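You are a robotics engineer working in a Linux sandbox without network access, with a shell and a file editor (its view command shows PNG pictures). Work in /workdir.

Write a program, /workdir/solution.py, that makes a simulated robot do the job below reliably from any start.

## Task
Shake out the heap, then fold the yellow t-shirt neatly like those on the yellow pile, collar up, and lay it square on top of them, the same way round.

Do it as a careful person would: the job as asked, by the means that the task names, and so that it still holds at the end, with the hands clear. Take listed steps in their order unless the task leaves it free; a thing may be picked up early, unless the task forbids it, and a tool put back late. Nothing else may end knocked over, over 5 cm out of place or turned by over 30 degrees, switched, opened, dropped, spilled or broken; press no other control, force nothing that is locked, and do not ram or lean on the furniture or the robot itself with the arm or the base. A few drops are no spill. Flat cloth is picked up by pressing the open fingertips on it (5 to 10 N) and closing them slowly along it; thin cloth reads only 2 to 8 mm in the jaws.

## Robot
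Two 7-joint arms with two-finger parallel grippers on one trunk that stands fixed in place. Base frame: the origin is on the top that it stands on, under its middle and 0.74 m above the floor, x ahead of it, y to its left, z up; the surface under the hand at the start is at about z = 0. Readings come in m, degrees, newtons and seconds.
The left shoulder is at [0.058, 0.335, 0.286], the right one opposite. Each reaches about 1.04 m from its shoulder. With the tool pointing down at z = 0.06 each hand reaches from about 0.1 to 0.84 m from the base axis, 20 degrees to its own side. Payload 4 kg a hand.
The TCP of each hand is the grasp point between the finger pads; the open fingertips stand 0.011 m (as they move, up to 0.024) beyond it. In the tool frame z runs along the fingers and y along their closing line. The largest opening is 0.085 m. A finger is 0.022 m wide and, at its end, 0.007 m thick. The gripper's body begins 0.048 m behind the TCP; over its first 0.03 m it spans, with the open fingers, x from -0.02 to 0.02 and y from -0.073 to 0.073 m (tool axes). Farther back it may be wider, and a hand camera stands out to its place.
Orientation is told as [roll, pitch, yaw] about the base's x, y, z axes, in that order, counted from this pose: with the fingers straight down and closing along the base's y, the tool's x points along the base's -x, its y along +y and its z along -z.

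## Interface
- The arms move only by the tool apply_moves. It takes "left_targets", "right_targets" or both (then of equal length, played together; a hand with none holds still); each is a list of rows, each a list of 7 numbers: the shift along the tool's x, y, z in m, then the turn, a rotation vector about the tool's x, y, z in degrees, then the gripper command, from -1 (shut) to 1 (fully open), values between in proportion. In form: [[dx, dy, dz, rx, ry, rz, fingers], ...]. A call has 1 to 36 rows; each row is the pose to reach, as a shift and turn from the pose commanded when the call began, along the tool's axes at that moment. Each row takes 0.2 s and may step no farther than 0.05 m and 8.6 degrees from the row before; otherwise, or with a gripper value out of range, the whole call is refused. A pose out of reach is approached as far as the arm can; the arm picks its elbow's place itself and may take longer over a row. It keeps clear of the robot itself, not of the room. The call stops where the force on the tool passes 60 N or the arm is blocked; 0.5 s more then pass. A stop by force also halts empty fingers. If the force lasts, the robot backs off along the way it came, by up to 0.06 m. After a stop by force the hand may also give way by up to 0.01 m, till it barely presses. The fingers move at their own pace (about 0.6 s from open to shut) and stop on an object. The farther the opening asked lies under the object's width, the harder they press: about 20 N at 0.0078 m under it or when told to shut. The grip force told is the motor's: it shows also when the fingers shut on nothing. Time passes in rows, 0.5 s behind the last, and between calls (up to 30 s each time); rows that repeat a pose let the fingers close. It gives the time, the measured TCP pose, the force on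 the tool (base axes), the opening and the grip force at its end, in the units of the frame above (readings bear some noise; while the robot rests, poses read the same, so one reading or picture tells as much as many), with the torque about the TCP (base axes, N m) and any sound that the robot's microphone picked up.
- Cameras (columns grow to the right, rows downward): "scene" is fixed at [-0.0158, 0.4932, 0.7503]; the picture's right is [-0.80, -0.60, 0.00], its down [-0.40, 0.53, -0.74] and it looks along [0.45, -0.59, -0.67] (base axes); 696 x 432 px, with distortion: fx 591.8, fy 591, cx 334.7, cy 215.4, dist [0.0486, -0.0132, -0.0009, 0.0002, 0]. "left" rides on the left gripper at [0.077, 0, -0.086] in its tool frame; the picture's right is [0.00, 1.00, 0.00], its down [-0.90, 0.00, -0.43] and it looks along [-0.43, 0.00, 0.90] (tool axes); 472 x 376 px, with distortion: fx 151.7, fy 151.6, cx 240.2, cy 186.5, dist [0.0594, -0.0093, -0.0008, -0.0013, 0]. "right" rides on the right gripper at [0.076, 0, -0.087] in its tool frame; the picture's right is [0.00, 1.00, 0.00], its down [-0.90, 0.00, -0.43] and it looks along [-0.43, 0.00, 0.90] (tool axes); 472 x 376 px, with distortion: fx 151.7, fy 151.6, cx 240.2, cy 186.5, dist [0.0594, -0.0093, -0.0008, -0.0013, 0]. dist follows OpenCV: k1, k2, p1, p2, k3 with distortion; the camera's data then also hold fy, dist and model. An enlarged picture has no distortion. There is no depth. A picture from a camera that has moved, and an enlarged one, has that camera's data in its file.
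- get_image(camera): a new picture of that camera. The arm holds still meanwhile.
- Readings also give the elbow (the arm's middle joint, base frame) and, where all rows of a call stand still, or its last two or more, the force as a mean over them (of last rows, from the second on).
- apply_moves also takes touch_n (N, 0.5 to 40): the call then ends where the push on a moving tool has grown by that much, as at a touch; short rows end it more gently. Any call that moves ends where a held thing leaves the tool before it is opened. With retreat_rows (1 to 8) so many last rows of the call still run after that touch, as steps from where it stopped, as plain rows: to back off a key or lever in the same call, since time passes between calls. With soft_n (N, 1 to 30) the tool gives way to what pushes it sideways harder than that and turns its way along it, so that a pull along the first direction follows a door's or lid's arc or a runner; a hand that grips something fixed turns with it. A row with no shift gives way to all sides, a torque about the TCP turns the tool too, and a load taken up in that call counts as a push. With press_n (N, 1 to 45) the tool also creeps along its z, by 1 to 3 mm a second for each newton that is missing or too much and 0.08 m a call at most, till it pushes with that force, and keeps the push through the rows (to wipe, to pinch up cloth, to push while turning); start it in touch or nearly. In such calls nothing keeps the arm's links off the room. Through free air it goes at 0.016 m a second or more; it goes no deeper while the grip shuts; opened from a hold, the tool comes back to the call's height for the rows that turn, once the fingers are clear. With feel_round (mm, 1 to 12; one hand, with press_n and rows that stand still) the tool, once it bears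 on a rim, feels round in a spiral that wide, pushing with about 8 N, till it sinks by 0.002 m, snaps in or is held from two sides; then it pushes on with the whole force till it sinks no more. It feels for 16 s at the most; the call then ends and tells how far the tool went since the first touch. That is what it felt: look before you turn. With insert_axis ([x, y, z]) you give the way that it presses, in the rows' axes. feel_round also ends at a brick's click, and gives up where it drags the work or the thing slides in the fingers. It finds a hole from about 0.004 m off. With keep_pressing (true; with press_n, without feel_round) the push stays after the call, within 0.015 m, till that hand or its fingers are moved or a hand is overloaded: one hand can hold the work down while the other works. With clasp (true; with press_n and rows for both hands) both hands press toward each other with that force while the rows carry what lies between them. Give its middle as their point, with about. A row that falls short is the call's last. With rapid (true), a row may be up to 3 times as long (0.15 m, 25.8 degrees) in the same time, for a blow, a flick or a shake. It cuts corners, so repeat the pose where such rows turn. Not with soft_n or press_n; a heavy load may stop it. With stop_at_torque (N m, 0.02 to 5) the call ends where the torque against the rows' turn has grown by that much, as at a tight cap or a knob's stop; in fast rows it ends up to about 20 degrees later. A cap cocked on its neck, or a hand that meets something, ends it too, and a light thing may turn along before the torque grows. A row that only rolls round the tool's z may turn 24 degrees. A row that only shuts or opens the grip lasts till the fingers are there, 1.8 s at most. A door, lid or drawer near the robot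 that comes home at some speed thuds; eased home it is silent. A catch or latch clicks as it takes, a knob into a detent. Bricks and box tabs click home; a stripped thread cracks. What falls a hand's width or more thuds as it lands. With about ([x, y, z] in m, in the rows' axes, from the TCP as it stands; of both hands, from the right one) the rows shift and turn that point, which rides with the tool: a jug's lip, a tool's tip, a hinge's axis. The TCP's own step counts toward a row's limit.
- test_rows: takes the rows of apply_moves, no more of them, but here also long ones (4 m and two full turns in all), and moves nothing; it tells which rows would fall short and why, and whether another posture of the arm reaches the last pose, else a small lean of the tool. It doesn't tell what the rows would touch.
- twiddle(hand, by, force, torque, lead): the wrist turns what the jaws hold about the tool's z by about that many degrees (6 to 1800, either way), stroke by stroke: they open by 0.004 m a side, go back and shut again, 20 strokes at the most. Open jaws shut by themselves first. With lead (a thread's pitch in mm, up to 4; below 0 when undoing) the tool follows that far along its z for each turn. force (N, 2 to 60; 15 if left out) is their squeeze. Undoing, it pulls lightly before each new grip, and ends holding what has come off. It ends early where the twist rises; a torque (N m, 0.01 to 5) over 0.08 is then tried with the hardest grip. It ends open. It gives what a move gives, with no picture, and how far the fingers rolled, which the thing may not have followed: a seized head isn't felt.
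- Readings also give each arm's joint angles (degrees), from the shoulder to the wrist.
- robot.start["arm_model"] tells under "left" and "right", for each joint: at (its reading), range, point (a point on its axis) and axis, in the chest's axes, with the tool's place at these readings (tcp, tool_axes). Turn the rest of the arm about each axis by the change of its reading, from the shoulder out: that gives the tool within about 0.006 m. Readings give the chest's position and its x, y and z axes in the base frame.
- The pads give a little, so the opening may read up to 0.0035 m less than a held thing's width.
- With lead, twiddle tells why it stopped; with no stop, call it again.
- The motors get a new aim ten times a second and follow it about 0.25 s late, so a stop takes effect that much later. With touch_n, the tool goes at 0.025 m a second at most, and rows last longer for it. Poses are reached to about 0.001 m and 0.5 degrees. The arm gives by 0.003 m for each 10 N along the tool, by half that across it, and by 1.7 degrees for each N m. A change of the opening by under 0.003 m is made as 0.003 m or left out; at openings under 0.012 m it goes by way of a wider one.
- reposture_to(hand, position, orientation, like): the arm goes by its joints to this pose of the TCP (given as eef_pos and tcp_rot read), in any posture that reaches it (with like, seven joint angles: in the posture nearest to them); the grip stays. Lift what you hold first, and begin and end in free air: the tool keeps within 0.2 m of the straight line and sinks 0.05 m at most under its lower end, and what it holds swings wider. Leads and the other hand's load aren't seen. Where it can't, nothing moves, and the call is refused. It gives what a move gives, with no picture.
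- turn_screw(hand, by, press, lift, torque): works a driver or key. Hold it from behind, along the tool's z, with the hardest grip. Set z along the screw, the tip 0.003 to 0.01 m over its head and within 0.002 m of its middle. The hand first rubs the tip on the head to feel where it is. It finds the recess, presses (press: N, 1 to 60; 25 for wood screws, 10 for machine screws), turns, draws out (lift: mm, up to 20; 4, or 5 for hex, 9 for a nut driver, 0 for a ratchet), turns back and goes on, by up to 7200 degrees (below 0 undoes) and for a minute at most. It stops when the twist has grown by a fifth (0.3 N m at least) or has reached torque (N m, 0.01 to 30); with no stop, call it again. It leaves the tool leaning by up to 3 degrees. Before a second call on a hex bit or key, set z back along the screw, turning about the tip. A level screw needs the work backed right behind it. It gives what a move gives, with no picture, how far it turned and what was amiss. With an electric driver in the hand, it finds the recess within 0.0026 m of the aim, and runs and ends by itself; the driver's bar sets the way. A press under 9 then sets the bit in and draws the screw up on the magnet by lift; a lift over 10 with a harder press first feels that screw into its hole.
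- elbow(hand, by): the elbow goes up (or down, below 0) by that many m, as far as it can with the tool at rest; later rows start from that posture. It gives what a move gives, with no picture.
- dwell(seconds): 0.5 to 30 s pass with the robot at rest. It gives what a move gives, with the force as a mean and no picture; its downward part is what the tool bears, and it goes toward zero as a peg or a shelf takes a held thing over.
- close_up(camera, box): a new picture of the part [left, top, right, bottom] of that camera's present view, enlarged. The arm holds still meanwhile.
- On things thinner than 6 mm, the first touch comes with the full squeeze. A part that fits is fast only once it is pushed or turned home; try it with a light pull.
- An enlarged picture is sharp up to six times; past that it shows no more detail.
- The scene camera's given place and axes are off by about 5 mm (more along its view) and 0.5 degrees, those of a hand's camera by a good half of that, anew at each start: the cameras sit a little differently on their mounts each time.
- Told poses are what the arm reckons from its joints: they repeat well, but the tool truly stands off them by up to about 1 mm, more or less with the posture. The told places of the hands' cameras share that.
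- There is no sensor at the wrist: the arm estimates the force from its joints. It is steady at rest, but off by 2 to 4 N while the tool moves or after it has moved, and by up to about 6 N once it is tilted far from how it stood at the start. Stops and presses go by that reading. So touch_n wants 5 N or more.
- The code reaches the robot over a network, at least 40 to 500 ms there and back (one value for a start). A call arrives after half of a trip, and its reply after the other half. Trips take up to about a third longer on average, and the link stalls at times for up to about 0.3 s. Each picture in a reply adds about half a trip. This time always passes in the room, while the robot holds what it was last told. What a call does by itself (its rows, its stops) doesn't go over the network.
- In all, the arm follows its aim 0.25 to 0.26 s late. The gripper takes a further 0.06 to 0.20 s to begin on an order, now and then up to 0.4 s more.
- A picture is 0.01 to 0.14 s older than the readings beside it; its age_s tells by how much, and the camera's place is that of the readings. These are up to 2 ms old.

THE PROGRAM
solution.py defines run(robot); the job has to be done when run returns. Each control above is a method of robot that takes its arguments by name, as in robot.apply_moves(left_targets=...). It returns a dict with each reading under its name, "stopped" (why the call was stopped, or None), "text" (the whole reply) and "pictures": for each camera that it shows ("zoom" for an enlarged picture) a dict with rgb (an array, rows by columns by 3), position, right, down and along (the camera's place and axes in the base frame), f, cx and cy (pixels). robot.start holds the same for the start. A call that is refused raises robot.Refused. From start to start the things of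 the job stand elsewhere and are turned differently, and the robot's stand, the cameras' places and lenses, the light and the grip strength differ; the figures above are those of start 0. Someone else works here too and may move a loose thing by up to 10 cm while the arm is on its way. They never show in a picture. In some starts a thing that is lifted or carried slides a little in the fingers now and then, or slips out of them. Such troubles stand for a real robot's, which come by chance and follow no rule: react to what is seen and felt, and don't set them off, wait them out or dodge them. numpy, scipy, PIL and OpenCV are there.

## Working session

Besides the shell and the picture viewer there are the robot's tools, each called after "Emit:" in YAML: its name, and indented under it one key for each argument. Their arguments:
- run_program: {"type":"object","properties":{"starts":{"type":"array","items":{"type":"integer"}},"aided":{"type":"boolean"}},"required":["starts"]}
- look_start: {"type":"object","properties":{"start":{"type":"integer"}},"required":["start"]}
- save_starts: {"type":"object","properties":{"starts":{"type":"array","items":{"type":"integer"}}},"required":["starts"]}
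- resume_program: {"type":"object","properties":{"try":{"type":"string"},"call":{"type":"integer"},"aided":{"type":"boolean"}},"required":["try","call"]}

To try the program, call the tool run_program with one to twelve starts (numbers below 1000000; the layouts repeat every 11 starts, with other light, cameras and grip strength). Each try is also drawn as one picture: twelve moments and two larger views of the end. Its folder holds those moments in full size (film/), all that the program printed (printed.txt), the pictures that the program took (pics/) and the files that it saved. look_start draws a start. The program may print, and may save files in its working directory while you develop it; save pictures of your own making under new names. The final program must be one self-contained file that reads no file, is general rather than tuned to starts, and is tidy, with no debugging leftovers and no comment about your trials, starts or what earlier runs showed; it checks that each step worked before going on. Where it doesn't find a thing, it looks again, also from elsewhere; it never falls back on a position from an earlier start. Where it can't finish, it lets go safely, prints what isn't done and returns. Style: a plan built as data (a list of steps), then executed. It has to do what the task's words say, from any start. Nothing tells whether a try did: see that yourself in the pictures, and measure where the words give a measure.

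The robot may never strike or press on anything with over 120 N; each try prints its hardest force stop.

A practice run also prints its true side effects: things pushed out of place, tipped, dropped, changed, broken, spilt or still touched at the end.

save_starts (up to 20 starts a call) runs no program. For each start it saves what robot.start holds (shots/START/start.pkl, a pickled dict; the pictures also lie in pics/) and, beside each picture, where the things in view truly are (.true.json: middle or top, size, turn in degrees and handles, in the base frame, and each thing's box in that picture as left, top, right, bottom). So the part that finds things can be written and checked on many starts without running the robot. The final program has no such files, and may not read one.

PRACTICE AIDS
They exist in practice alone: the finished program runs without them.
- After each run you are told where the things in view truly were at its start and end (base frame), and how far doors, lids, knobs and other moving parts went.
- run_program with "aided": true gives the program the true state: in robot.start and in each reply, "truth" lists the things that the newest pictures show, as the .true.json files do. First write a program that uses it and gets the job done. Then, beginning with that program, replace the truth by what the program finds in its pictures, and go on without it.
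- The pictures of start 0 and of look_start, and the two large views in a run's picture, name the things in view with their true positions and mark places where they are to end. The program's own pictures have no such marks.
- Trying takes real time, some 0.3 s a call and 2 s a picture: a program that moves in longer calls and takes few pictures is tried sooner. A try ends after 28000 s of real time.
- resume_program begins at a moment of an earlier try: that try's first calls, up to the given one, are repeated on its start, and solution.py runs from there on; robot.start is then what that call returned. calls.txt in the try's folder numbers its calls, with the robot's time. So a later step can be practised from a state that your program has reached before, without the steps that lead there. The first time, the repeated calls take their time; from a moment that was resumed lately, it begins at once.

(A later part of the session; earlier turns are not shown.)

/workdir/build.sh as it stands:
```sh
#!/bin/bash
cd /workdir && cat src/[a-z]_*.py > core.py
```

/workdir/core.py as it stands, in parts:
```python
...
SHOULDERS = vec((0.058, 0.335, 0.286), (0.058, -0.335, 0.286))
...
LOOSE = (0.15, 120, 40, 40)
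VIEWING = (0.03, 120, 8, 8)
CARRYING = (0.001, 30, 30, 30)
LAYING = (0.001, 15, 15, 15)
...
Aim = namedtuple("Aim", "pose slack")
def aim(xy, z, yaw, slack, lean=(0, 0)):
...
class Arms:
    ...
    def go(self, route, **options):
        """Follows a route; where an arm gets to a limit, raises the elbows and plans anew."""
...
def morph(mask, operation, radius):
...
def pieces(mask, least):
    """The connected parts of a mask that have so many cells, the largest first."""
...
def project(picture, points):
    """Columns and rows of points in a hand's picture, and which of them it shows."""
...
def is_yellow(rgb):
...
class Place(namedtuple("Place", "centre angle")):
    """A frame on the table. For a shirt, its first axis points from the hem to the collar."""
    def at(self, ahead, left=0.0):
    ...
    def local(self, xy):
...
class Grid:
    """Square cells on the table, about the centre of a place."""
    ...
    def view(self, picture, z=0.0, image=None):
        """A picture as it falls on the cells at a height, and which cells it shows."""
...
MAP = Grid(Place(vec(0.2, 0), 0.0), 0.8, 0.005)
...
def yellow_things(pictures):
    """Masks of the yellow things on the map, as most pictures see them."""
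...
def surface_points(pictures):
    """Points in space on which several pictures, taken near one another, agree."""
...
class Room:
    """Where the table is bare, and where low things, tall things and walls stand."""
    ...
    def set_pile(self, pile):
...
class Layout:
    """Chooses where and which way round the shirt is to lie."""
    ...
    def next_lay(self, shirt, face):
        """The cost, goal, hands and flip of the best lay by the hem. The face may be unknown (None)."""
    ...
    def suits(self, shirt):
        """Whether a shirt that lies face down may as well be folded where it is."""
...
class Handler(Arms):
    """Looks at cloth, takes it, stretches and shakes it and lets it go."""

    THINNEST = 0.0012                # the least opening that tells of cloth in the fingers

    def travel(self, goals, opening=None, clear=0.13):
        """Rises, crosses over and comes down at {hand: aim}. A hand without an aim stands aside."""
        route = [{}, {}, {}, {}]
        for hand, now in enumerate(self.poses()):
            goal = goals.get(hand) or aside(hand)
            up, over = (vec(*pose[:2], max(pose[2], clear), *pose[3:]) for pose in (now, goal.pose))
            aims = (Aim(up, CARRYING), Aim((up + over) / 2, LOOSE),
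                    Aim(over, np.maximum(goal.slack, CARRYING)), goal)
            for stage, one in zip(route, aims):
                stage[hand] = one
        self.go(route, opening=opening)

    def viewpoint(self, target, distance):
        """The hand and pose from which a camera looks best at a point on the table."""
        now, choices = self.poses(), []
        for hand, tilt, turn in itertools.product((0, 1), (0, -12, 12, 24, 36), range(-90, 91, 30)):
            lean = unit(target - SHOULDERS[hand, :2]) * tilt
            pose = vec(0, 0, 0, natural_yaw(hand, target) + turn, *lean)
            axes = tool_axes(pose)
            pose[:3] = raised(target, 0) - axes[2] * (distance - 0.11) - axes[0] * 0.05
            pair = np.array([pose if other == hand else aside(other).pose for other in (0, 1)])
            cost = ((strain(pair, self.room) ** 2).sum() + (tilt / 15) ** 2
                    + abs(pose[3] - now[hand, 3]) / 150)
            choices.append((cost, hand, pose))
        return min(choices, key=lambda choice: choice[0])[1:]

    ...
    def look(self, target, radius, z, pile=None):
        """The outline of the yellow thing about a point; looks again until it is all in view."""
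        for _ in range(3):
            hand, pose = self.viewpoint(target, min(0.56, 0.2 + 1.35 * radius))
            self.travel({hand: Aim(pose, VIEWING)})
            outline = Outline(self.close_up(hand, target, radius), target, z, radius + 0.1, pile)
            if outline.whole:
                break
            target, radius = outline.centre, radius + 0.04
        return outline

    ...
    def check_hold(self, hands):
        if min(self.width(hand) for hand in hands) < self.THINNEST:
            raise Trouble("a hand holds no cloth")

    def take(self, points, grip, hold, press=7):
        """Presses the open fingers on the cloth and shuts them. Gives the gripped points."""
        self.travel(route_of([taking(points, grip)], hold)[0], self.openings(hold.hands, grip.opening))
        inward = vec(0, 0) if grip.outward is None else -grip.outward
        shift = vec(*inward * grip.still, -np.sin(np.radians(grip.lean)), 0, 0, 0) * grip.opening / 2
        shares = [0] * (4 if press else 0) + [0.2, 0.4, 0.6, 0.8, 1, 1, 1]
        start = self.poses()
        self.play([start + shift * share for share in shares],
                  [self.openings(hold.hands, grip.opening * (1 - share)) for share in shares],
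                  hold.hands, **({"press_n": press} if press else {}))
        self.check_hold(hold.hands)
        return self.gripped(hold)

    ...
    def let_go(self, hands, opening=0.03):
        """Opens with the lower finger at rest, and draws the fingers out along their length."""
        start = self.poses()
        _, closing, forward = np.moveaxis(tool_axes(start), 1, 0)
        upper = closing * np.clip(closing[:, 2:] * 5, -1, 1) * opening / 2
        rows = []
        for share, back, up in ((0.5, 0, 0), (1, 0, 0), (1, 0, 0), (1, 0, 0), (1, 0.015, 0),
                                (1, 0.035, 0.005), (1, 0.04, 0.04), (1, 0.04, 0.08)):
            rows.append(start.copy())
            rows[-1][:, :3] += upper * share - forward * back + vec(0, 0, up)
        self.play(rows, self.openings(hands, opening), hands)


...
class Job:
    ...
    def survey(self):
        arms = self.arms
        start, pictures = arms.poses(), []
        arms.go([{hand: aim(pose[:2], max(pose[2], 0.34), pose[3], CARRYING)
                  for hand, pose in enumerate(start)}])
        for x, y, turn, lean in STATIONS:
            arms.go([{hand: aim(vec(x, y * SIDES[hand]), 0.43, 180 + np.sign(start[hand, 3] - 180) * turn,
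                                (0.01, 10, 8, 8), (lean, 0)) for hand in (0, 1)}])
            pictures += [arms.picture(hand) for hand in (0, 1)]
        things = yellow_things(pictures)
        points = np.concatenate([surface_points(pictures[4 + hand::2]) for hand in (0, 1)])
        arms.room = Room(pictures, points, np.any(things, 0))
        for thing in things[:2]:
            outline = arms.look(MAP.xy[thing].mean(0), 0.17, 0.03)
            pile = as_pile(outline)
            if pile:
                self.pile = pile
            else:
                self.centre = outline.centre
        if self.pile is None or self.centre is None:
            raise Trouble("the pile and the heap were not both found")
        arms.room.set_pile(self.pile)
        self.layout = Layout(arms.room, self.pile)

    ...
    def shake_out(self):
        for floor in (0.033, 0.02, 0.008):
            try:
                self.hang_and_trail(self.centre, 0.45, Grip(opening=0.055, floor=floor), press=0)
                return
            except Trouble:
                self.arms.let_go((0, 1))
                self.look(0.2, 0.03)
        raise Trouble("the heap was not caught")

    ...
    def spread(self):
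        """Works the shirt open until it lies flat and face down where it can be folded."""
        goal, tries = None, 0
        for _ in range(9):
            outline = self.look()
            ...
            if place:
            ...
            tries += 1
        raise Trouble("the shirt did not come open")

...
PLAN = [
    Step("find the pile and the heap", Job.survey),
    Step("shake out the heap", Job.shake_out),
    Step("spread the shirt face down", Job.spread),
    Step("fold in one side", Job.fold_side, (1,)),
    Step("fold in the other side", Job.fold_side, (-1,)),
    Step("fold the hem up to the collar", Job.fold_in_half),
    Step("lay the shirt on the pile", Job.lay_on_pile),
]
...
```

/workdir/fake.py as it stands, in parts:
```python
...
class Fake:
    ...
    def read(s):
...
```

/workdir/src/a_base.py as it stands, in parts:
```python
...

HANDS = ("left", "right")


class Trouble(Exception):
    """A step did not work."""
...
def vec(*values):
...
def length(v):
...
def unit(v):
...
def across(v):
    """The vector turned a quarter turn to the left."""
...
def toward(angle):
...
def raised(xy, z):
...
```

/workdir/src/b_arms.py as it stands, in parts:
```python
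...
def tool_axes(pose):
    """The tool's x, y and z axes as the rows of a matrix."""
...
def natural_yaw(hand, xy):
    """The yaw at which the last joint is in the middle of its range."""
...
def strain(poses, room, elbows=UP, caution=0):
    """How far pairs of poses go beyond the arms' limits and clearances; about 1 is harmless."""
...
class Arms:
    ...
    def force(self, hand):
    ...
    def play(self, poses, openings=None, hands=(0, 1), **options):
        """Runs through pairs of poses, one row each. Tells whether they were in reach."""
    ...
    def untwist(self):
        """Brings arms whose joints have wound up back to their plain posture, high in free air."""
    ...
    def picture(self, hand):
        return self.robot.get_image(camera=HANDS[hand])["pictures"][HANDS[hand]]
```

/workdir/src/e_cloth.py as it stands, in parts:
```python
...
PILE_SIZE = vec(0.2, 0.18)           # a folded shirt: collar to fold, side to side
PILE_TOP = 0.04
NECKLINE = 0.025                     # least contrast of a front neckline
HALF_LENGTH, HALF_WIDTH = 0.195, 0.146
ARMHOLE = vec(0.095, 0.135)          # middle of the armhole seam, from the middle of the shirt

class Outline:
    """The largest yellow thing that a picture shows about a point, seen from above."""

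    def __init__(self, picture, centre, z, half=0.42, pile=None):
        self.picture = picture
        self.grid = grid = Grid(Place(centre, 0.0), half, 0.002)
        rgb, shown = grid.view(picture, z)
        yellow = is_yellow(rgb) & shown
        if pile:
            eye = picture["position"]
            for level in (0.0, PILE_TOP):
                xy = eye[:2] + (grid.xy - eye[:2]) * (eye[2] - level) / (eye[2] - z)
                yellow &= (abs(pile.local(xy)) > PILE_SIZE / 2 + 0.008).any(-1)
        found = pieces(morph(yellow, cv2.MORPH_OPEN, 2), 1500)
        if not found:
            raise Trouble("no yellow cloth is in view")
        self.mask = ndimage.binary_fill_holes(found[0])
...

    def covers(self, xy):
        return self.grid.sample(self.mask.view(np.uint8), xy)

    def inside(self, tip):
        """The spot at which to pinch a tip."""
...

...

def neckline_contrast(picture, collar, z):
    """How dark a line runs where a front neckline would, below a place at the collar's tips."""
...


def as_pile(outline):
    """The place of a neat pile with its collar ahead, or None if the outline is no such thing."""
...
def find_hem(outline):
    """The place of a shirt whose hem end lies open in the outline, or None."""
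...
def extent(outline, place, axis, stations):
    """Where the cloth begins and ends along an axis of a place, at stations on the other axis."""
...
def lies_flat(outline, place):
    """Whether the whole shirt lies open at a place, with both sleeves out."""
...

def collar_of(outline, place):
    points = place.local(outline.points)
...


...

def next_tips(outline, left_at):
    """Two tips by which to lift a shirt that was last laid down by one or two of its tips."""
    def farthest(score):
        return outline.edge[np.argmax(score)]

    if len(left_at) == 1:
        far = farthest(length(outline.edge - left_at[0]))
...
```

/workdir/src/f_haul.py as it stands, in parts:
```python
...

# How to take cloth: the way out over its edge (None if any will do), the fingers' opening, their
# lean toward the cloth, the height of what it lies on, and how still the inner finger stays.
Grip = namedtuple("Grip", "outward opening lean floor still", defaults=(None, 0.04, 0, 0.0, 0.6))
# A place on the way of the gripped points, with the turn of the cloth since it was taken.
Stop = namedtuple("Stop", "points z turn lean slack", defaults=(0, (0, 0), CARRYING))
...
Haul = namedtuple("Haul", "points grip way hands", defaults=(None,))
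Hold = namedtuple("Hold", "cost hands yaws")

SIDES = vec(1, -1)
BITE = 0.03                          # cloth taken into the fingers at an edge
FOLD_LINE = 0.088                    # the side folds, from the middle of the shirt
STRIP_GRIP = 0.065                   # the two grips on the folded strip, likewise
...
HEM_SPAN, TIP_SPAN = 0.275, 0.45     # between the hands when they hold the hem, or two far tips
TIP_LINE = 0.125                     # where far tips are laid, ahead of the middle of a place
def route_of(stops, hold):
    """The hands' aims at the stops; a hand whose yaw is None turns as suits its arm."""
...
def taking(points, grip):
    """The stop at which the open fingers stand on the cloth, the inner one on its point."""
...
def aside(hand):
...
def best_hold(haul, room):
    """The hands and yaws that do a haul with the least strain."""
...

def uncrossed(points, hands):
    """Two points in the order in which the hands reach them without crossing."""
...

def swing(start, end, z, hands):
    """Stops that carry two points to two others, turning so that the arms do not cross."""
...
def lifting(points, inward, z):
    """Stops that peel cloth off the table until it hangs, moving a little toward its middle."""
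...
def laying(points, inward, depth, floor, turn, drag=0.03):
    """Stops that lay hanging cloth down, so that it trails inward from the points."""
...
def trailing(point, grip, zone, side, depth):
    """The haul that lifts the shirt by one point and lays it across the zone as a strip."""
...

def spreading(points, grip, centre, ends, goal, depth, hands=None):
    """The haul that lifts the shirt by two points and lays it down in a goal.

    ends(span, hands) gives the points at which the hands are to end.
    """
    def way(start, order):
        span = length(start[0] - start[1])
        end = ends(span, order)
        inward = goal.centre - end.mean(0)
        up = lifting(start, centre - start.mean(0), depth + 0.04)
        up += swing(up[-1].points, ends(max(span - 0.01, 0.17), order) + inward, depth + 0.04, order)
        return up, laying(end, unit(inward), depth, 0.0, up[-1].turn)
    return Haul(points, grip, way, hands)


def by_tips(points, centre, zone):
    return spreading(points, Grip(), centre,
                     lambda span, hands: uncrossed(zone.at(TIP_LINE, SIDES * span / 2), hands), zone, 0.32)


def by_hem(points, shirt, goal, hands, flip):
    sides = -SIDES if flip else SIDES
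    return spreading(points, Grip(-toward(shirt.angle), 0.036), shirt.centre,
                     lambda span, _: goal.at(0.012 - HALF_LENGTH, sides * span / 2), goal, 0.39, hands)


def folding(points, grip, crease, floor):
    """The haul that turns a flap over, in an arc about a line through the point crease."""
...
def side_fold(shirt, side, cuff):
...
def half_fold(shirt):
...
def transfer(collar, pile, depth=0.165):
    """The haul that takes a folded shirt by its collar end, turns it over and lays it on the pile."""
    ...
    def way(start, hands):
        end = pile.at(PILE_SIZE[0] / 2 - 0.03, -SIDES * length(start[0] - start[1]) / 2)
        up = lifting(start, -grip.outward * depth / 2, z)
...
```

```bash
cd /workdir && ls runs | tail -20; cat runs/018_*/log.txt | cut -c1-330 | head -60
```

```text
016_start23
016_start25
016_start27
016_start29
016_start31
016_start35
017_start44
017_start45
017_start46
017_start47
017_start48
017_start49
017_start50
017_start51
017_start52
017_start53
017_start54
018_start0
018_start4
018_start5
move 6 2.2 None ["left joints allow a turn about the tool's z of: [70.0, -350.0]", "right joints allow a turn about the tool's z of: [360.0, 0.0]"] [0.3, 0.3, 0.424] [-87.0, 23.0, -124.0, 93.0, 19.0, 100.0, 144.0] sw37 [0.3, -0.3, 0.425] [-4.0, -10.0, -8.0, 93.0, -1.0, 96.0, 176.0] sw3
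repost [-20, -10, -20, 95, -4, 95, 20] 9.2 None [] [0.298, 0.299, 0.414] [-21.0, -10.0, -20.0, 95.0, -4.0, 95.0, 20.0] sw-8 [0.3, -0.3, 0.424] [-4.0, -10.0, -8.0, 93.0, -1.0, 96.0, 175.0] sw3
repost [20, 20, -30, 70, 10, 95, 0] 18.7 None [] [0.298, 0.299, 0.414] [-21.0, -10.0, -20.0, 95.0, -4.0, 95.0, 20.0] sw-8 [0.391, -0.061, 0.388] [22.0, 20.0, -27.0, 70.0, 9.0, 95.0, 1.0] sw-12
  test right hand would fall short: row 8, 9 (row 8: joint 6 at its end (1 is at the shoulder); short by 0.011 m and 1.0 degrees; no clear posture reaches the last pose from here; it does with the tool turned by [28.0, 6.0, -8.0] degrees about the base axes)
move 9 21.4 None ['right hand out of reach, approached as far as the arm can: row 8 (row 8: joint 6 at its end (1 is at the shoulder); short by 0.011 m and 1.0 degrees)', "left joints allow a turn about the tool's z of: [160.0, -250.0]", "right joints allow a turn about the tool's z of: [170.0, -180.0]"] [0.298, 0.299, 0.414] [-
!! a hand fell short
  test right hand would fall short: row 1, 2, 3 (row 1: joint 6 at its end (1 is at the shoulder); short by 0.037 m and 0.0 degrees; no clear posture reaches the last pose from here)
move 3 22.4 None ['right hand out of reach, approached as far as the arm can: row 1 (row 1: joint 6 at its end (1 is at the shoulder); short by 0.037 m and 0.0 degrees)', "left joints allow a turn about the tool's z of: [160.0, -250.0]", "right joints allow a turn about the tool's z of: [180.0, -180.0]"] [0.298, 0.299, 0.414] [-
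!! a hand fell short
  test every row is in reach
move 10 25.5 None ["left joints allow a turn about the tool's z of: [160.0, -250.0]", "right joints allow a turn about the tool's z of: [210.0, -140.0]"] [0.298, 0.3, 0.414] [-21.0, -10.0, -20.0, 95.0, -4.0, 95.0, 20.0] sw-8 [0.301, -0.2, 0.324] [17.0, -4.0, -10.0, 108.0, -1.0, 76.0, 32.0] sw1
  test every row is in reach
move 1 26.4 None ["left joints allow a turn about the tool's z of: [160.0, -250.0]", "right joints allow a turn about the tool's z of: [210.0, -140.0]"] [0.298, 0.3, 0.414] [-21.0, -10.0, -20.0, 95.0, -4.0, 95.0, 20.0] sw-8 [0.3, -0.2, 0.324] [18.0, -4.0, -10.0, 107.0, -1.0, 77.0, 31.0] sw1
elbow 27.2 None ['right hand out of reach, approached as far as the arm can: row 1'] [0.298, 0.3, 0.414] [-21.0, -10.0, -20.0, 95.0, -4.0, 95.0, 20.0] sw-8 [0.3, -0.2, 0.324] [18.0, -4.0, -10.0, 107.0, -1.0, 77.0, 31.0] sw1
elbow 31.6 None [] [0.298, 0.3, 0.414] [-21.0, -10.0, -20.0, 95.0, -4.0, 95.0, 20.0] sw-8 [0.3, -0.2, 0.324] [-81.0, -36.0, -61.0, 106.0, -31.0, 93.0, 82.0] sw59
repost [-119, -40, -122, 78, -34, 80, 23] 35.2 None [] [0.298, 0.3, 0.414] [-21.0, -10.0, -20.0, 95.0, -4.0, 95.0, 20.0] sw-8 [0.488, -0.055, 0.237] [-118.0, -41.0, -119.0, 78.0, -36.0, 81.0, 24.0] sw41
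repost [58, 4, -4, 120, 0, 56, -9] 39.4 None [] [0.194, 0.074, 0.22] [52.0, 4.0, -10.0, 120.0, 0.0, 56.0, -10.0] sw1 [0.488, -0.055, 0.237] [-118.0, -41.0, -119.0, 78.0, -36.0, 81.0, 24.0] sw41
  test left hand would fall short: row 3 (row 3: the arm would meet the other arm; short by 0.033 m and 0.0 degrees; another posture of the arm reaches the last pose)
move 4 41.2 None ['left hand out of reach, approached as far as the arm can: row 3 (row 3: the arm would meet the other arm; short by 0.033 m and 0.0 degrees)', "left joints allow a turn about the tool's z of: [270.0, -170.0]", "right joints allow a turn about the tool's z of: [20.0, -170.0]"] [0.182, 0.017, 0.187] [61.0, 13.0, 
!! a hand fell short
  test every row is in reach
move 3 43.3 None ["left joints allow a turn about the tool's z of: [270.0, -190.0]", "right joints allow a turn about the tool's z of: [160.0, -170.0]"] [0.101, -0.04, 0.124] [76.0, 24.0, -10.0, 116.0, 6.0, 41.0, -36.0] sw5 [0.524, -0.054, 0.175] [-126.0, -46.0, -129.0, 77.0, -36.0, 74.0, 24.0] sw37
  test every row is in reach
move 12 47.1 None ["left joints allow a turn about the tool's z of: [190.0, -220.0]", "right joints allow a turn about the tool's z of: [220.0, -170.0]"] [0.3, 0.299, 0.424] [42.0, -12.0, 27.0, 94.0, 5.0, 97.0, 37.0] sw10 [0.524, -0.054, 0.174] [-126.0, -46.0, -129.0, 77.0, -36.0, 74.0, 24.0] sw37
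repost [20, 20, -30, 70, 10, 95, 0] 54.3 None [] [0.301, 0.299, 0.424] [42.0, -12.0, 27.0, 94.0, 5.0, 97.0, 37.0] sw10 [0.391, -0.06, 0.388] [20.0, 20.0, -30.0, 70.0, 10.0, 95.0, 0.0] sw-14
repost [-83, -28, -80, 66, 148, -116, -170] 67.9 None [] [0.301, 0.299, 0.424] [42.0, -12.0, 27.0, 94.0, 5.0, 97.0, 37.0] sw10 [0.301, -0.069, 0.479] [-84.0, -30.0, -76.0, 66.0, 145.0, -118.0, -167.0] sw60
repost [20, 20, -30, 70, 10, 95, 0] 89.3 None [] [0.301, 0.299, 0.424] [42.0, -12.0, 27.0, 94.0, 5.0, 97.0, 37.0] sw10 [0.391, -0.06, 0.388] [20.0, 20.0, -30.0, 70.0, 10.0, 95.0, -0.0] sw-14
  test left hand would fall short: row 6 (row 6: the arm would meet the other arm; short by 0.022 m and 0.0 degrees; no clear posture reaches the last pose from here; it does with the tool turned by [18.0, -24.0, 0.0] degrees about the base axes)
right hand would fall short: row 6 (row 6: the arm would meet the other arm; short by 0.012 m and 0.0 degrees; another posture of the arm reaches the last pose)
move 11 91.1 stopped in row 7 (left hand): the arm was blocked (hand on the other arm); the commanded pose is now the measured one ['left hand out of reach, approached as far as the arm can: row 6 (row 6: the arm would meet the other arm; short by 0.022 m and 0.0 degrees)', 'right hand out of reach, approached as far as the arm 
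!! a move was stopped: stopped in row 7 (left hand): the arm was blocked (hand on the other arm); the commanded pose is now the measured one
  test every row is in reach
move 8 94.1 None ["left joints allow a turn about the tool's z of: [190.0, -220.0]", "right joints allow a turn about the tool's z of: [220.0, -140.0]", 'stops so far: 1'] [0.301, 0.3, 0.425] [38.0, -11.0, 24.0, 94.0, 4.0, 97.0, 38.0] sw8 [0.301, -0.298, 0.427] [-5.0, -8.0, -12.0, 91.0, 1.0, 98.0, 41.0] sw4
  test every row is in reach
move 8 97.3 None ["left joints allow a turn about the tool's z of: [280.0, -280.0]", "right joints allow a turn about the tool's z of: [220.0, -140.0]", 'stops so far: 1'] [0.3, 0.33, 0.125] [25.0, 10.0, 29.0, 138.0, -9.0, 33.0, 11.0] sw-6 [0.301, -0.298, 0.427] [-5.0, -8.0, -12.0, 91.0, 1.0, 98.0, 41.0] sw4
  test left hand would fall short: row 2, 3 (row 2: joint 4 at its end (1 is at the shoulder); short by 0.02 m and 0.0 degrees; no clear posture reaches the last pose from here; it does with the tool turned by [-11.0, 11.0, 0.0] degrees about the base axes)
move 3 99.8 None ['left hand out of reach, approached as far as the arm can: row 2 (row 2: joint 4 at its end (1 is at the shoulder); short by 0.02 m and 0.0 degrees)', "left joints allow a turn about the tool's z of: [180.0, -170.0]", "right joints allow a turn about the tool's z of: [220.0, -140.0]", 'stops so far: 1'] [0.252,
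!! a hand fell short
  test left hand would fall short: row 11, 12 (row 11: joint 6 at its end (1 is at the shoulder); short by 0.042 m and 0.0 degrees; no clear posture reaches the last pose from here; it does with the tool turned by [21.0, -21.0, 0.0] degrees about the base axes)
move 12 103.0 None ['left hand out of reach, approached as far as the arm can: row 11 (row 11: joint 6 at its end (1 is at the shoulder); short by 0.042 m and 0.0 degrees)', "left joints allow a turn about the tool's z of: [180.0, -170.0]", "right joints allow a turn about the tool's z of: [220.0, -140.0]", 'stops so far: 1'] [0
!! a hand fell short
  test every row is in reach
move 3 104.2 None ["left joints allow a turn about the tool's z of: [190.0, -170.0]", "right joints allow a turn about the tool's z of: [220.0, -140.0]", 'stops so far: 1'] [0.299, 0.3, 0.424] [6.0, -10.0, -0.0, 94.0, 0.0, 96.0, -7.0] sw-1 [0.301, -0.298, 0.427] [-5.0, -8.0, -12.0, 91.0, 1.0, 98.0, 41.0] sw4
{'stopped': None, 'text': 'left hand would fall short: row 4, 5 (row 4: joint 6, 7 at its end (1 is at the shoulder); short by 0.001 m and 75.0 degrees; another posture of the arm reaches the last pose)', 'left hand would fall short': 'row 4, 5 (row 4: joint 6, 7 at its end (1 is at the shoulder); short by 0.001 m and 75.0 degre
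move 7 2.3 None ["left joints allow a turn about the tool's z of: [0.0, -360.0]", "right joints allow a turn about the tool's z of: [350.0, -70.0]"] [0.299, 0.301, 0.424] [-2.0, -10.0, -6.0, 94.0, -1.0, 96.0, 176.0] sw-3 [0.3, -0.301, 0.425] [-90.0, 21.0, -125.0, 92.0, 18.0, 99.0, 147.0] sw-34
move 3 3.5 None ["left joints allow a turn about the tool's z of: [20.0, -340.0]", "right joints allow a turn about the tool's z of: [330.0, -90.0]"] [0.309, 0.312, 0.388] [-3.0, -5.0, -9.0, 96.0, 2.0, 93.0, 158.0] sw-2 [0.274, -0.271, 0.405] [-98.0, 23.0, -140.0, 101.0, 18.0, 93.0, 128.0] sw-31
move 3 4.8 None ["left joints allow a turn about the tool's z of: [30.0, -360.0]", "right joints allow a turn about the tool's z of: [310.0, -50.0]"] [0.242, 0.216, 0.388] [6.0, -17.0, -23.0, 104.0, -0.0, 88.0, 152.0] sw-15 [0.288, -0.178, 0.446] [-95.0, 8.0, -138.0, 87.0, 10.0, 97.0, 128.0] sw-8
move 3 6.2 None ["left joints allow a turn about the tool's z of: [30.0, -320.0]", "right joints allow a turn about the tool's z of: [310.0, -120.0]"] [0.331, 0.277, 0.416] [-0.0, -4.0, -18.0, 91.0, 7.0, 95.0, 144.0] sw-2 [0.287, -0.175, 0.378] [-97.0, 11.0, -137.0, 101.0, 7.0, 82.0, 122.0] sw-11
move 1 6.9 None ["left joints allow a turn about the tool's z of: [30.0, -320.0]", "right joints allow a turn about the tool's z of: [300.0, -120.0]"] [0.351, 0.258, 0.436] [2.0, 0.0, -20.0, 83.0, 9.0, 99.0, 145.0] sw0 [0.287, -0.177, 0.384] [-98.0, 10.0, -136.0, 99.0, 6.0, 85.0, 120.0] sw-10
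move 4 8.4 None ["left joints allow a turn about the tool's z of: [40.0, -360.0]", "right joints allow a turn about the tool's z of: [310.0, -160.0]"] [0.437, 0.248, 0.406] [6.0, 20.0, -19.0, 66.0, 13.0, 108.0, 138.0] sw10 [0.264, -0.21, 0.31] [-107.0, 27.0, -145.0, 124.0, 13.0, 61.0, 98.0] sw-29
move 5 9.9 None ["left joints allow a turn about the tool's z of: [50.0, -320.0]", "right joints allow a turn about the tool's z of: [290.0, -190.0]"] [0.472, 0.25, 0.336] [-3.0, 13.0, -16.0, 87.0, 3.0, 77.0, 129.0] sw5 [0.265, -0.213, 0.349] [-113.0, 25.0, -136.0, 116.0, -2.0, 71.0, 84.0] sw-32
move 1 10.8 None ["left joints allow a turn about the tool's z of: [40.0, -330.0]", "right joints allow a turn about the tool's z of: [290.0, -180.0]"] [0.493, 0.238, 0.368] [-5.0, 16.0, -17.0, 78.0, -0.0, 83.0, 136.0] sw7 [0.285, -0.214, 0.375] [-109.0, 24.0, -132.0, 110.0, -2.0, 74.0, 90.0] sw-32
move 5 12.6 None ["left joints allow a turn about the tool's z of: [60.0, -340.0]", "right joints allow a turn about the tool's z of: [300.0, -60.0]"] [0.586, 0.222, 0.356] [5.0, 26.0, -15.0, 66.0, 11.0, 81.0, 127.0] sw9 [0.438, -0.219, 0.476] [-123.0, -13.0, -100.0, 76.0, -39.0, 101.0, 113.0] sw23
move 4 14.1 None ["left joints allow a turn about the tool's z of: [80.0, -330.0]", "right joints allow a turn about the tool's z of: [310.0, -130.0]"] [0.506, 0.213, 0.349] [11.0, 21.0, -12.0, 74.0, 11.0, 86.0, 102.0] sw6 [0.384, -0.299, 0.443] [-115.0, 23.0, -124.0, 96.0, 0.0, 75.0, 113.0] sw-36
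move 2 15.1 None ["left joints allow a turn about the tool's z of: [80.0, -330.0]", "right joints allow a turn about the tool's z of: [310.0, -130.0]"] [0.517, 0.214, 0.325] [9.0, 22.0, -12.0, 76.0, 8.0, 82.0, 103.0] sw6 [0.412, -0.336, 0.45] [-106.0, 17.0, -106.0, 88.0, -4.0, 81.0, 115.0] sw-28
move 4 16.4 None ["left joints allow a turn about the tool's z of: [70.0, -330.0]", "right joints allow a turn about the tool's z of: [280.0, -160.0]"] [0.569, 0.169, 0.365] [13.0, 28.0, -14.0, 61.0, 13.0, 87.0, 114.0] sw9 [0.34, -0.22, 0.443] [-118.0, 15.0, -137.0, 93.0, -2.0, 83.0, 87.0] sw-18
move 8 18.6 None ["left joints allow a turn about the tool's z of: [80.0, -360.0]", "right joints allow a turn about the tool's z of: [240.0, -190.0]"] [0.547, 0.231, 0.312] [-6.0, 25.0, -20.0, 75.0, 2.0, 77.0, 141.0] sw11 [0.342, -0.302, 0.48] [-131.0, 14.0, -125.0, 86.0, -13.0, 94.0, 59.0] sw-20
move 2 19.5 None ["left joints allow a turn about the tool's z of: [90.0, -360.0]", "right joints allow a turn about the tool's z of: [230.0, -190.0]"] [0.493, 0.195, 0.306] [-3.0, 20.0, -22.0, 84.0, 1.0, 75.0, 136.0] sw10 [0.348, -0.334, 0.475] [-132.0, 5.0, -115.0, 80.0, -14.0, 102.0, 58.0] sw-6
move 6 21.3 None ["left joints allow a turn about the tool's z of: [90.0, -310.0]", "right joints allow a turn about the tool's z of: [230.0, -250.0]"] [0.517, 0.187, 0.332] [8.0, 29.0, -12.0, 64.0, 1.0, 94.0, 95.0] sw8 [0.226, -0.26, 0.428] [-141.0, 29.0, -144.0, 107.0, -12.0, 90.0, 33.0] sw-40
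move 4 22.6 None ["left joints allow a turn about the tool's z of: [150.0, -330.0]", "right joints allow a turn about the tool's z of: [250.0, -230.0]"] [0.5, 0.237, 0.264] [-7.0, 18.0, -12.0, 96.0, -13.0, 60.0, 102.0] sw5 [0.222, -0.282, 0.381] [-138.0, 38.0, -143.0, 117.0, -5.0, 79.0, 48.0] sw-59
```

```bash
cd /workdir && cat > src/h_handle.py <<'EOF'

# ---------------------------------------------------------------- moving cloth, by hand

class Handler(Arms):
    """Looks at cloth, takes it, stretches and shakes it and lets it go."""

    THINNEST = 0.0012                # the least opening that tells of cloth in the fingers
    TAUT = 4.5                       # the pull of stretched cloth on both hands together, in N

    def travel(self, goals, opening=None, clear=0.13):
        """Rises, crosses over and comes down at {hand: aim}. A hand without an aim stands aside."""
        route = [{}, {}, {}, {}]
        for hand, now in enumerate(self.poses()):
            goal = goals.get(hand) or aside(hand)
            up, over = (vec(*pose[:2], max(pose[2], clear), *pose[3:]) for pose in (now, goal.pose))
            aims = (Aim(up, CARRYING), Aim((up + over) / 2, LOOSE),
                    Aim(over, np.maximum(goal.slack, CARRYING)), goal)
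            for stage, one in zip(route, aims):
                stage[hand] = one
        self.go(route, opening=opening)

    def viewpoint(self, target, distance):
        """The hand and pose from which a camera looks best at a point on the table."""
        now, choices = self.poses(), []
        for hand, tilt, turn in itertools.product((0, 1), (0, -12, 12, 24, 36), range(-90, 91, 30)):
            lean = unit(target - SHOULDERS[hand, :2]) * tilt
            pose = vec(0, 0, 0, natural_yaw(hand, target) + turn, *lean)
            axes = tool_axes(pose)
            pose[:3] = raised(target, 0) - axes[2] * (distance - 0.11) - axes[0] * 0.05
            pair = np.array([pose if other == hand else aside(other).pose for other in (0, 1)])
            cost = ((strain(pair, self.room) ** 2).sum() + (tilt / 15) ** 2
                    + abs(pose[3] - now[hand, 3]) / 150)
            choices.append((cost, hand, pose))
        return min(choices, key=lambda choice: choice[0])[1:]

    def close_up(self, hand, target, radius):
        picture = self.picture(hand)
        ring = raised(target + toward(np.arange(0, 360, 30)) * radius, 0.02)
        column, row, _ = project(picture, ring)
        height, width = picture["rgb"].shape[:2]
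        box = np.clip((column.min(), row.min(), column.max(), row.max()), 0, (width, height) * 2)
        reply = self.robot.close_up(camera=HANDS[hand], box=box.astype(int).tolist())
        return reply["pictures"]["zoom"]

    def look(self, target, radius, z, pile=None):
        """The outline of the yellow thing about a point; looks again until it is all in view."""
        outline = None
        for _ in range(3):
            hand, pose = self.viewpoint(target, min(0.56, 0.2 + 1.35 * radius))
            self.travel({hand: Aim(pose, VIEWING)})
            self.untwist()
            outline = find_outline(self.close_up(hand, target, radius), target, z, radius + 0.1, pile)
            if outline and outline.whole:
                break
            target, radius = (outline.centre, radius + 0.04) if outline else (target, radius + 0.1)
        if not outline:
            raise Trouble("no yellow cloth is in view")
        return outline

    def openings(self, hands, opening):
        return np.where(np.isin((0, 1), hands), opening, self.opening)

    def check_hold(self, hands):
        if min(self.width(hand) for hand in hands) < self.THINNEST:
            raise Trouble("a hand holds no cloth")

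    def take(self, points, grip, hold):
        """Presses the open fingers on the cloth and shuts them. Gives the gripped points."""
        self.travel(route_of([taking(points, grip)], hold)[0], self.openings(hold.hands, grip.opening))
        start, shift = self.poses(), np.zeros((2, 6))
        shift[:, :2] = 0.2 * tool_axes(start)[:, 1, :2] if grip.outward is None else -grip.outward * grip.still
        shift[:, 2] = -np.sin(np.radians(grip.lean))
        shares = [0, 0, 0, 0, 0.2, 0.4, 0.6, 0.8, 1, 1, 1]
        self.play([start + shift * share * grip.opening / 2 for share in shares],
                  [self.openings(hold.hands, grip.opening * (1 - share)) for share in shares],
                  hold.hands, **({"press_n": grip.press} if grip.press else {}))
        self.check_hold(hold.hands)
        return self.gripped(hold)

    def gripped(self, hold):
        return self.poses()[list(hold.hands), :2]

    def carry(self, stops, hold, **options):
        self.go(route_of(stops, hold), **options)
        self.check_hold(hold.hands)

    def stretch(self, longest):
        """Draws the hands apart until the cloth between them is taut. Gives the span to keep."""
        step, line = longest / 25, unit(np.subtract(*self.poses()[:, :3]))
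        slack = (self.force(1) - self.force(0)) @ line
        for _ in range(16):
            poses = self.poses()
            span = length(np.subtract(*poses[:, :3]))
            if span > longest - step / 2 or (self.force(1) - self.force(0)) @ line - slack > self.TAUT:
                break
            poses[:, :3] += SIDES[:, None] * line * step / 2
            self.go([{hand: Aim(pose, LAYING) for hand, pose in enumerate(poses)}], rest=1)
        return span - step / 2

    def shake(self, hands):
        """Jerks the cloth: up and down in one hand, to and fro between two."""
        start, strokes = self.poses(), np.zeros((2, 2, 6))
        strokes[:, hands, 2] = -0.08 if len(hands) == 1 else -0.03
        if len(hands) == 2:
            strokes[..., :2] = 0.07 * SIDES[:, None, None] * across(unit(np.subtract(*start[:, :2])))
        stroke = strokes[(strain(start + strokes, self.room) ** 2).sum(-1).argmin()]
        self.play([start + stroke * share for share in (1, 0, 1, 0, 1, 0, 0)], hands=hands, rapid=True)
        self.check_hold(hands)

    def let_go(self, hands, opening=0.03):
        """Opens with the lower finger at rest, and draws the fingers out along their length."""
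        start = self.poses()
        _, closing, forward = np.moveaxis(tool_axes(start), 1, 0)
        upper = np.c_[closing * np.clip(closing[:, 2:] * 5, -1, 1) * opening / 2, np.zeros((2, 3))]
        self.play([start + upper * share for share in (0.5, 1, 1)], self.openings(hands, opening), hands)
        back = start + upper - np.c_[forward * 0.04, np.zeros((2, 3))]
        self.go([{hand: Aim(back[hand] + vec(0, 0, z, 0, 0, 0), slack) for hand in hands}
                 for z, slack in ((0.004, LAYING), (0.06, CARRYING))], speed=0.6)

EOF
cat > src/i_job.py <<'EOF'

# ---------------------------------------------------------------- the job

# Where the hands look round from: x, distance from the middle, turn and forward lean.
STATIONS = ((0.3, 0.24, 120, 0), (0.3, 0.24, 50, 0), (0.3, 0.26, 0, 26), (0.3, 0.17, 0, 26),
            (0.23, 0.215, 0, 26))
EASY, HARDEST = 70, 900              # costs of holds


class Job:
    """What is known of the room and the shirt, and the steps that change it."""

    def __init__(self, robot):
        self.arms = Handler(robot)
        self.pile = self.layout = None
        self.centre = None           # where the shirt is thought to be
        self.left_at = None          # the points at which it was last let go
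        self.shirt = None            # its place, once it lies flat
        self.outline = None          # and its outline then

    def survey(self):
        arms = self.arms
        start, pictures = arms.poses(), []
        arms.go([{hand: aim(pose[:2], max(pose[2], 0.34), pose[3], CARRYING)
                  for hand, pose in enumerate(start)}])
        for x, y, turn, lean in STATIONS:
            arms.go([{hand: aim(vec(x, y * SIDES[hand]), 0.43, 180 + np.sign(start[hand, 3] - 180) * turn,
                                (0.01, 10, 8, 8), (lean, 0)) for hand in (0, 1)}])
            pictures += [arms.picture(hand) for hand in (0, 1)]
        things = yellow_things(pictures)
        points = np.concatenate([surface_points(pictures[4 + hand::2]) for hand in (0, 1)])
        arms.room = Room(pictures, points, np.any(things, 0))
        for thing in things[:2]:
            outline = arms.look(MAP.xy[thing].mean(0), 0.17, 0.03)
            pile = as_pile(outline)
            if pile:
                self.pile = pile
            else:
                self.centre = outline.centre
        if self.pile is None or self.centre is None:
            raise Trouble("the pile and the heap were not both found")
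        arms.room.set_pile(self.pile)
        self.layout = Layout(arms.room, self.pile)

    def look(self, radius=0.29, z=0.005):
        outline = self.arms.look(self.centre, radius, z, self.pile)
        self.centre = outline.centre
        return outline

    def take(self, *choices):
        """Takes hold for the easiest haul of the first list of hauls that has an easy one.

        Gives the hold, and the stops that take the cloth up and lay it down.
        """
        tried = []
        for hauls in choices:
            tried += [(best_hold(haul, self.arms.room), haul) for haul in hauls]
            hold, haul = min(tried, key=lambda pair: pair[0].cost)
            if hold.cost < EASY:
                break
        if hold.cost > HARDEST:
            raise Trouble("the cloth lies where the hands cannot take it")
        return (hold, *haul.way(self.arms.take(haul.points, haul.grip, hold), hold.hands))

    def lift_and_lay(self, *choices):
        """Lifts the shirt, stretches it if two hands hold it, shakes it and lays it down again."""
        arms = self.arms
        hold, up, down = self.take(*choices)
        self.centre = up[-1].points.mean(0)
        arms.carry(up, hold)
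        if len(hold.hands) == 2:
            down = widened(down, arms.stretch(span_of(down[0].points)))
        arms.shake(hold.hands)
        arms.carry(down, hold)
        self.left_at = arms.gripped(hold)
        self.centre = (down[0].points + down[-1].points).mean(0) / 2
        arms.let_go(hold.hands)

    def by_one(self, points, grip=Grip(), depth=0.5):
        return [trailing(point, grip, self.layout.zone, side, depth) for point in points for side in SIDES]

    def shake_out(self):
        for floor in (0.033, 0.02, 0.008):
            try:
                self.lift_and_lay(self.by_one([self.centre], Grip(opening=0.055, floor=floor, press=0), 0.45))
                return
            except Trouble:
                self.put_down()
                self.look(0.2, 0.03)
        raise Trouble("the heap was not caught")

    def spread(self):
        """Works the shirt open until it lies flat and face down where it can be folded."""
        laid, areas = False, []
        for _ in range(12):
            outline = self.look()
            place = find_hem(outline)
            far = outline.inside(outline.farthest(length(outline.edge - self.left_at.mean(0))))
            if place:
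                face = face_of(outline, place)
                if face == 0 and laid and self.layout.suits(place):
                    self.shirt, self.outline = place, outline
                    return
                _, goal, hands, flip = self.layout.next_lay(place, face)
                self.lift_and_lay([by_hem(hem_corners(outline, place), place, goal, hands, flip)])
                laid, areas = True, []
                continue
            laid = False
            areas = areas + [outline.area] if len(self.left_at) == 2 else [outline.area]
            tips = vec(*(outline.inside(tip) for tip in next_tips(outline, self.left_at)))
            bunched = len(self.left_at) == 1 and span_of(tips) < 0.39
            stuck = len(areas) > 2 and areas[-1] < 1.08 * areas[-3]
            if bunched or stuck:
                self.lift_and_lay(self.by_one([far]), self.by_one(tips))
            else:
                self.lift_and_lay([by_tips(tips, outline.centre, self.layout.zone)], self.by_one(tips))
        raise Trouble("the shirt did not come open")

    def fold(self, haul):
        hold, up, down = self.take([haul])
        self.arms.carry(up + down, hold, speed=0.6, rest=1)
        self.arms.let_go(hold.hands)

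    def fold_side(self, side):
        self.fold(side_fold(self.shirt, side, cuff_of(self.outline, self.shirt, side)))
        self.look(0.25)

    def fold_in_half(self):
        self.fold(half_fold(self.shirt))
        self.centre = self.shirt.at(0.1)

    def find_pile_again(self):
        pile = as_pile(self.arms.look(self.pile.centre, 0.15, 0.03))
        if not pile:
            raise Trouble("the pile is not to be seen")
        self.pile = pile
        self.arms.room.set_pile(pile)

    def lay_on_pile(self):
        arms, shirt = self.arms, self.shirt
        outline = self.look(0.17, 0.012)
        middle = np.median(extent(outline, shirt, 1, np.linspace(0.03, 0.14, 7)).mean(1))
        end = extent(outline, shirt, 0, middle + SIDES * STRIP_GRIP)[:, 1].mean()
        hold, up, down = self.take([transfer(Place(shirt.at(end, middle), shirt.angle), self.pile)])
        arms.carry(up + down[:1], hold, rest=3)
        arms.carry(down[1:], hold, speed=0.55)
        arms.let_go(hold.hands, 0.04)
        arms.look(self.pile.centre, 0.17, 0.06)

    def put_down(self):
        """Lays what the hands still hold on the free table, and opens them."""
        arms = self.arms
        hands = tuple(hand for hand in (0, 1)
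                      if arms.opening[hand] == 0 and arms.width(hand) >= arms.THINNEST)
        with contextlib.suppress(Trouble, arms.robot.Refused):
            if hands and arms.poses()[hands, 2].max() > 0.03:
                hold = Hold(0, hands, arms.poses()[hands, 3])
                points = arms.gripped(hold)
                ends = points - points.mean(0) + self.layout.zone.centre
                arms.go(route_of([Stop(points, 0.35), Stop(ends, 0.35), Stop(ends, 0.06)], hold))
                self.centre, self.left_at = ends.mean(0), ends[:1]
        with contextlib.suppress(Trouble, arms.robot.Refused):
            arms.let_go(tuple(hand for hand in (0, 1) if arms.opening[hand] == 0) or (0, 1))


# A step, and the step to go back to if it fails.
Step = namedtuple("Step", "name action arguments fallback")
SURVEY, SHAKE, SPREAD = "find the pile and the heap", "shake out the heap", "spread the shirt face down"
PLAN = [
    Step(SURVEY, Job.survey, (), SURVEY),
    Step(SHAKE, Job.shake_out, (), SHAKE),
    Step(SPREAD, Job.spread, (), SPREAD),
    Step("fold in one side", Job.fold_side, (1,), SPREAD),
    Step("fold in the other side", Job.fold_side, (-1,), SPREAD),
    Step("fold the hem up to the collar", Job.fold_in_half, (), SPREAD),
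    Step("find the pile again", Job.find_pile_again, (), "find the pile again"),
    Step("lay the shirt on the pile", Job.lay_on_pile, (), SPREAD),
]
SETBACKS = 3                         # failed steps after which the job is given up


def run(robot):
    job, names, index, setbacks = Job(robot), [step.name for step in PLAN], 0, 0
    while index < len(PLAN):
        step = PLAN[index]
        try:
            step.action(job, *step.arguments)
            index += 1
        except (Trouble, robot.Refused) as trouble:
            job.put_down()
            setbacks += 1
            if setbacks == SETBACKS:
                print(f"Not done: {', '.join(names[index:])} ({trouble}).")
                return
            index = names.index(step.fallback)
EOF
python3 - <<'EOF'
import re
def sub(path, a, b):
    s=open(path).read(); assert a in s,(path,a); open(path,'w').write(s.replace(a,b))
E='/workdir/src/e_cloth.py'; F='/workdir/src/f_haul.py'
s=open(E).read()
a=s.index('class Outline:'); b=s.index('    def covers(self, xy):')
s=s[:a]+'''class Outline:
    """A yellow thing in a picture, seen from above."""

    def __init__(self, picture, grid, mask, shown):
        self.picture, self.grid, self.mask = picture, grid, mask
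        self.points = grid.xy[mask]
        self.centre = self.points.mean(0)
        self.area = len(self.points) * grid.cell ** 2
        rim = morph(mask, cv2.MORPH_DILATE, 2)
        self.whole = shown[rim].all() and not (rim[[0, -1]].any() or rim[:, [0, -1]].any())
        self.edge = grid.xy[mask & ~ndimage.binary_erosion(mask)]

'''+s[b:]
s=s.replace('''    def inside(self, tip):''','''    def farthest(self, score):
        """The point of the edge that scores most."""
        return self.edge[np.argmax(score)]

    def inside(self, tip):''')
s=s.replace('''def neckline_contrast(''','''def find_outline(picture, centre, z, half, pile=None):
    """The outline of the yellow thing about a point, leaving out the pile; None if there is none."""
    grid = Grid(Place(centre, 0.0), half, 0.002)
    rgb, shown = grid.view(picture, z)
    yellow = is_yellow(rgb) & shown
    if pile:
        eye = picture["position"]
        for level in (0.0, PILE_TOP):
            xy = eye[:2] + (grid.xy - eye[:2]) * (eye[2] - level) / (eye[2] - z)
            yellow &= (abs(pile.local(xy)) > PILE_SIZE / 2 + 0.008).any(-1)
    found = pieces(morph(yellow, cv2.MORPH_OPEN, 2), 1500)
    if not found:
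        return None
    nearness = np.exp(-(length(grid.xy - centre) / 0.15) ** 2)
    mask = max(found, key=lambda piece: nearness[piece].sum())
    return Outline(picture, grid, ndimage.binary_fill_holes(mask), shown)


def neckline_contrast(''')
a=s.index('def collar_of('); b=s.index('def next_tips(')
s=s[:a]+'''def face_of(outline, place):
    """0 for a shirt that lies flat and face down, 1 for one face up, None if it is not flat."""
    if not lies_flat(outline, place):
        return None
    points = place.local(outline.points)
    collar = Place(place.at(points[abs(points[:, 1]) < 0.07, 0].max()), place.angle)
    return int(neckline_contrast(outline.picture, collar, 0.004) > NECKLINE)


def hem_corners(outline, place):
    """The spots at which to pinch the ends of the hem."""
    stations = SIDES * (HALF_WIDTH - 0.022)
    return place.at(extent(outline, place, 0, stations)[:, 0] + 0.026, stations + SIDES * 0.006)


def cuff_of(outline, place, side):
    """The middle of a sleeve's end."""
    points = place.local(outline.points)
    sleeve = outline.points[(points[:, 1] * side > HALF_WIDTH + 0.004) & (points[:, 0] > -0.02)]
    way = unit(sleeve.mean(0) - place.at(ARMHOLE[0], side * (ARMHOLE[1] - 0.04)))
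    reach = sleeve @ way
    end = sleeve[reach > reach.max() - 0.025]
    middle = end.mean(0)
    return middle + way * ((end - middle)[abs((end - middle) @ across(way)) < 0.012] @ way).max(initial=0)


'''+s[b:]
s=s.replace('''    def farthest(score):
        return outline.edge[np.argmax(score)]

''','''    farthest = outline.farthest
''')
open(E,'w').write(s.rstrip('\n')+'\n\n')
sub(F,'SIDES = vec(1, -1)\n','')
sub('/workdir/src/a_base.py','HANDS = ("left", "right")\n','HANDS = ("left", "right")\nSIDES = np.array([1.0, -1.0])\n')
sub(F,'''# How to take cloth: the way out over its edge (None if any will do), the fingers' opening, their
# lean toward the cloth, the height of what it lies on, and how still the inner finger stays.
Grip = namedtuple("Grip", "outward opening lean floor still", defaults=(None, 0.04, 0, 0.0, 0.6))''','''# How to take cloth: the way out over its edge (None if any will do), the fingers' opening, their
# lean toward the cloth, their height, how still the inner finger stays, and their push in N.
Grip = namedtuple("Grip", "outward opening lean floor still press", defaults=(None, 0.04, 0, 0.0, 0.6, 7))''')
sub(F,'''def uncrossed(''','''def span_of(points):
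    return length(points[0] - points[1])


def widened(stops, span):
    """The stops with their two points set a span apart."""
    return [stop._replace(points=stop.points.mean(0) + unit(stop.points - stop.points.mean(0)) * span / 2)
            for stop in stops]


def uncrossed(''')
s=open(F).read()
a=s.index('def spreading('); b=s.index('def folding(')
s=s[:a]+'''def spreading(points, grip, centre, ends, goal, depth, hands=None):
    """The haul that lifts the shirt by two points and lays it down in a goal.

    ends(hands) gives the points at which the hands are to end if the cloth lets them part so far.
    """
    def way(start, order):
        end, z = ends(order), depth + 0.04
        inward = goal.centre - end.mean(0)
        span = np.clip(span_of(start) - 0.01, 0.17, span_of(end) - 0.02)
        up = lifting(start, centre - start.mean(0), z)
        up += swing(up[-1].points, widened([Stop(end + inward, z)], span)[0].points, z, order)
        return up, laying(end, unit(inward), depth, 0.0, up[-1].turn)
    return Haul(points, grip, way, hands)


def by_tips(points, centre, zone):
    ends = zone.at(TIP_LINE, SIDES * TIP_SPAN / 2)
    return spreading(points, Grip(), centre, partial(uncrossed, ends), zone, 0.32)


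def by_hem(points, shirt, goal, hands, flip):
    ends = goal.at(0.012 - HALF_LENGTH, (-SIDES if flip else SIDES) * HEM_SPAN / 2)
    return spreading(points, Grip(-toward(shirt.angle), 0.036), shirt.centre, lambda _: ends, goal, 0.39, hands)


'''+s[b:]
s=s.replace("-SIDES * length(start[0] - start[1]) / 2","-SIDES * span_of(start) / 2")
open(F,'w').write(s)
EOF
./build.sh && export OMP_NUM_THREADS=1 OPENBLAS_NUM_THREADS=1 && time python3 t_lay.py
```

```text
0 10s n18 zone [ 0.46 -0.06] 30 cramp 2 tips 6 | o0 57 [0.53 0.03] 270 face0 cr4 hem7 [28, 2, 13, 3] | o1 68 [0.53 0.03] 270 face0 cr4 hem18 [28, 2, 13, 3]
1 13s n18 zone [0.44 0.22] 315 cramp 2 tips 10 | o0 149 [0.42 0.21] 30 face0 cr2 hem9 [1, 12, 25, 101] | o1 103 [0.37 0.18] 135 face0 cr9 hem5 [8, 7, 17, 58]
2 13s n18 zone [0.49 0.12] 315 cramp 1 tips 4 | o0 31 [0.49 0.12] 105 face0 cr1 hem12 [1, 1, 5, 10] | o1 24 [0.49 0.12] 105 face0 cr1 hem5 [1, 1, 5, 10]
3 11s n18 zone [0.49 0.14] 300 cramp 0 tips 4 | o0 62 [0.45 0.04] 270 face0 cr1 hem9 [1, 1, 6, 44] | o1 34 [0.48 0.07] 135 face0 cr2 hem10 [2, 7, 4, 9]
4 10s n18 zone [ 0.43 -0.02] 45 cramp 0 tips 3 | o0 51 [0.46 0.05] 270 face0 cr0 hem6 [1, 1, 7, 36] | o1 57 [ 0.45 -0.01] 150 face0 cr1 hem8 [2, 0, 8, 38]
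5 11s n18 zone [ 0.46 -0.06] 30 cramp 1 tips 6 | o0 104 [0.52 0.02] 270 face0 cr1 hem6 [16, 2, 17, 62] | o1 70 [0.53 0.01] 120 face0 cr6 hem26 [1, 11, 23, 2]
6 13s n18 zone [ 0.47 -0.03] 15 cramp 5 tips 21 | o0 175 [ 0.31 -0.1 ] 270 face0 cr26 hem3 [4, 6, 37, 98] | o1 88 [ 0.37 -0.08] 210 face0 cr13 hem2 [45, 1, 14, 14]
7 13s n18 zone [ 0.38 -0.04] 195 cramp 2 tips 12 | o0 61 [ 0.3  -0.03] 75 face0 cr14 hem13 [11, 5, 5, 12] | o1 50 [ 0.36 -0.05] 120 face0 cr10 hem6 [2, 5, 15, 12]
8 12s n18 zone [ 0.37 -0.06] 285 cramp 4 tips 9 | o0 89 [ 0.47 -0.02] 90 face0 cr9 hem17 [2, 13, 41, 6] | o1 58 [0.47 0.01] 225 face0 cr7 hem17 [7, 2, 14, 10]
9 13s n18 zone [0.37 0.2 ] 135 cramp 0 tips 1 | o0 146 [0.33 0.17] 30 face0 cr2 hem22 [1, 10, 14, 96] | o1 225 [0.4  0.23] 120 face0 cr0 hem3 [2, 10, 10, 200]
10 13s n18 zone [ 0.35 -0.07] 180 cramp 18 tips 14 | o0 64 [ 0.26 -0.07] 255 face0 cr15 hem7 [2, 13, 13, 15] | o1 76 [ 0.26 -0.07] 255 face0 cr15 hem19 [2, 13, 13, 15]
real	1m18.881s
user	2m24.403s
sys	0m0.181s
```

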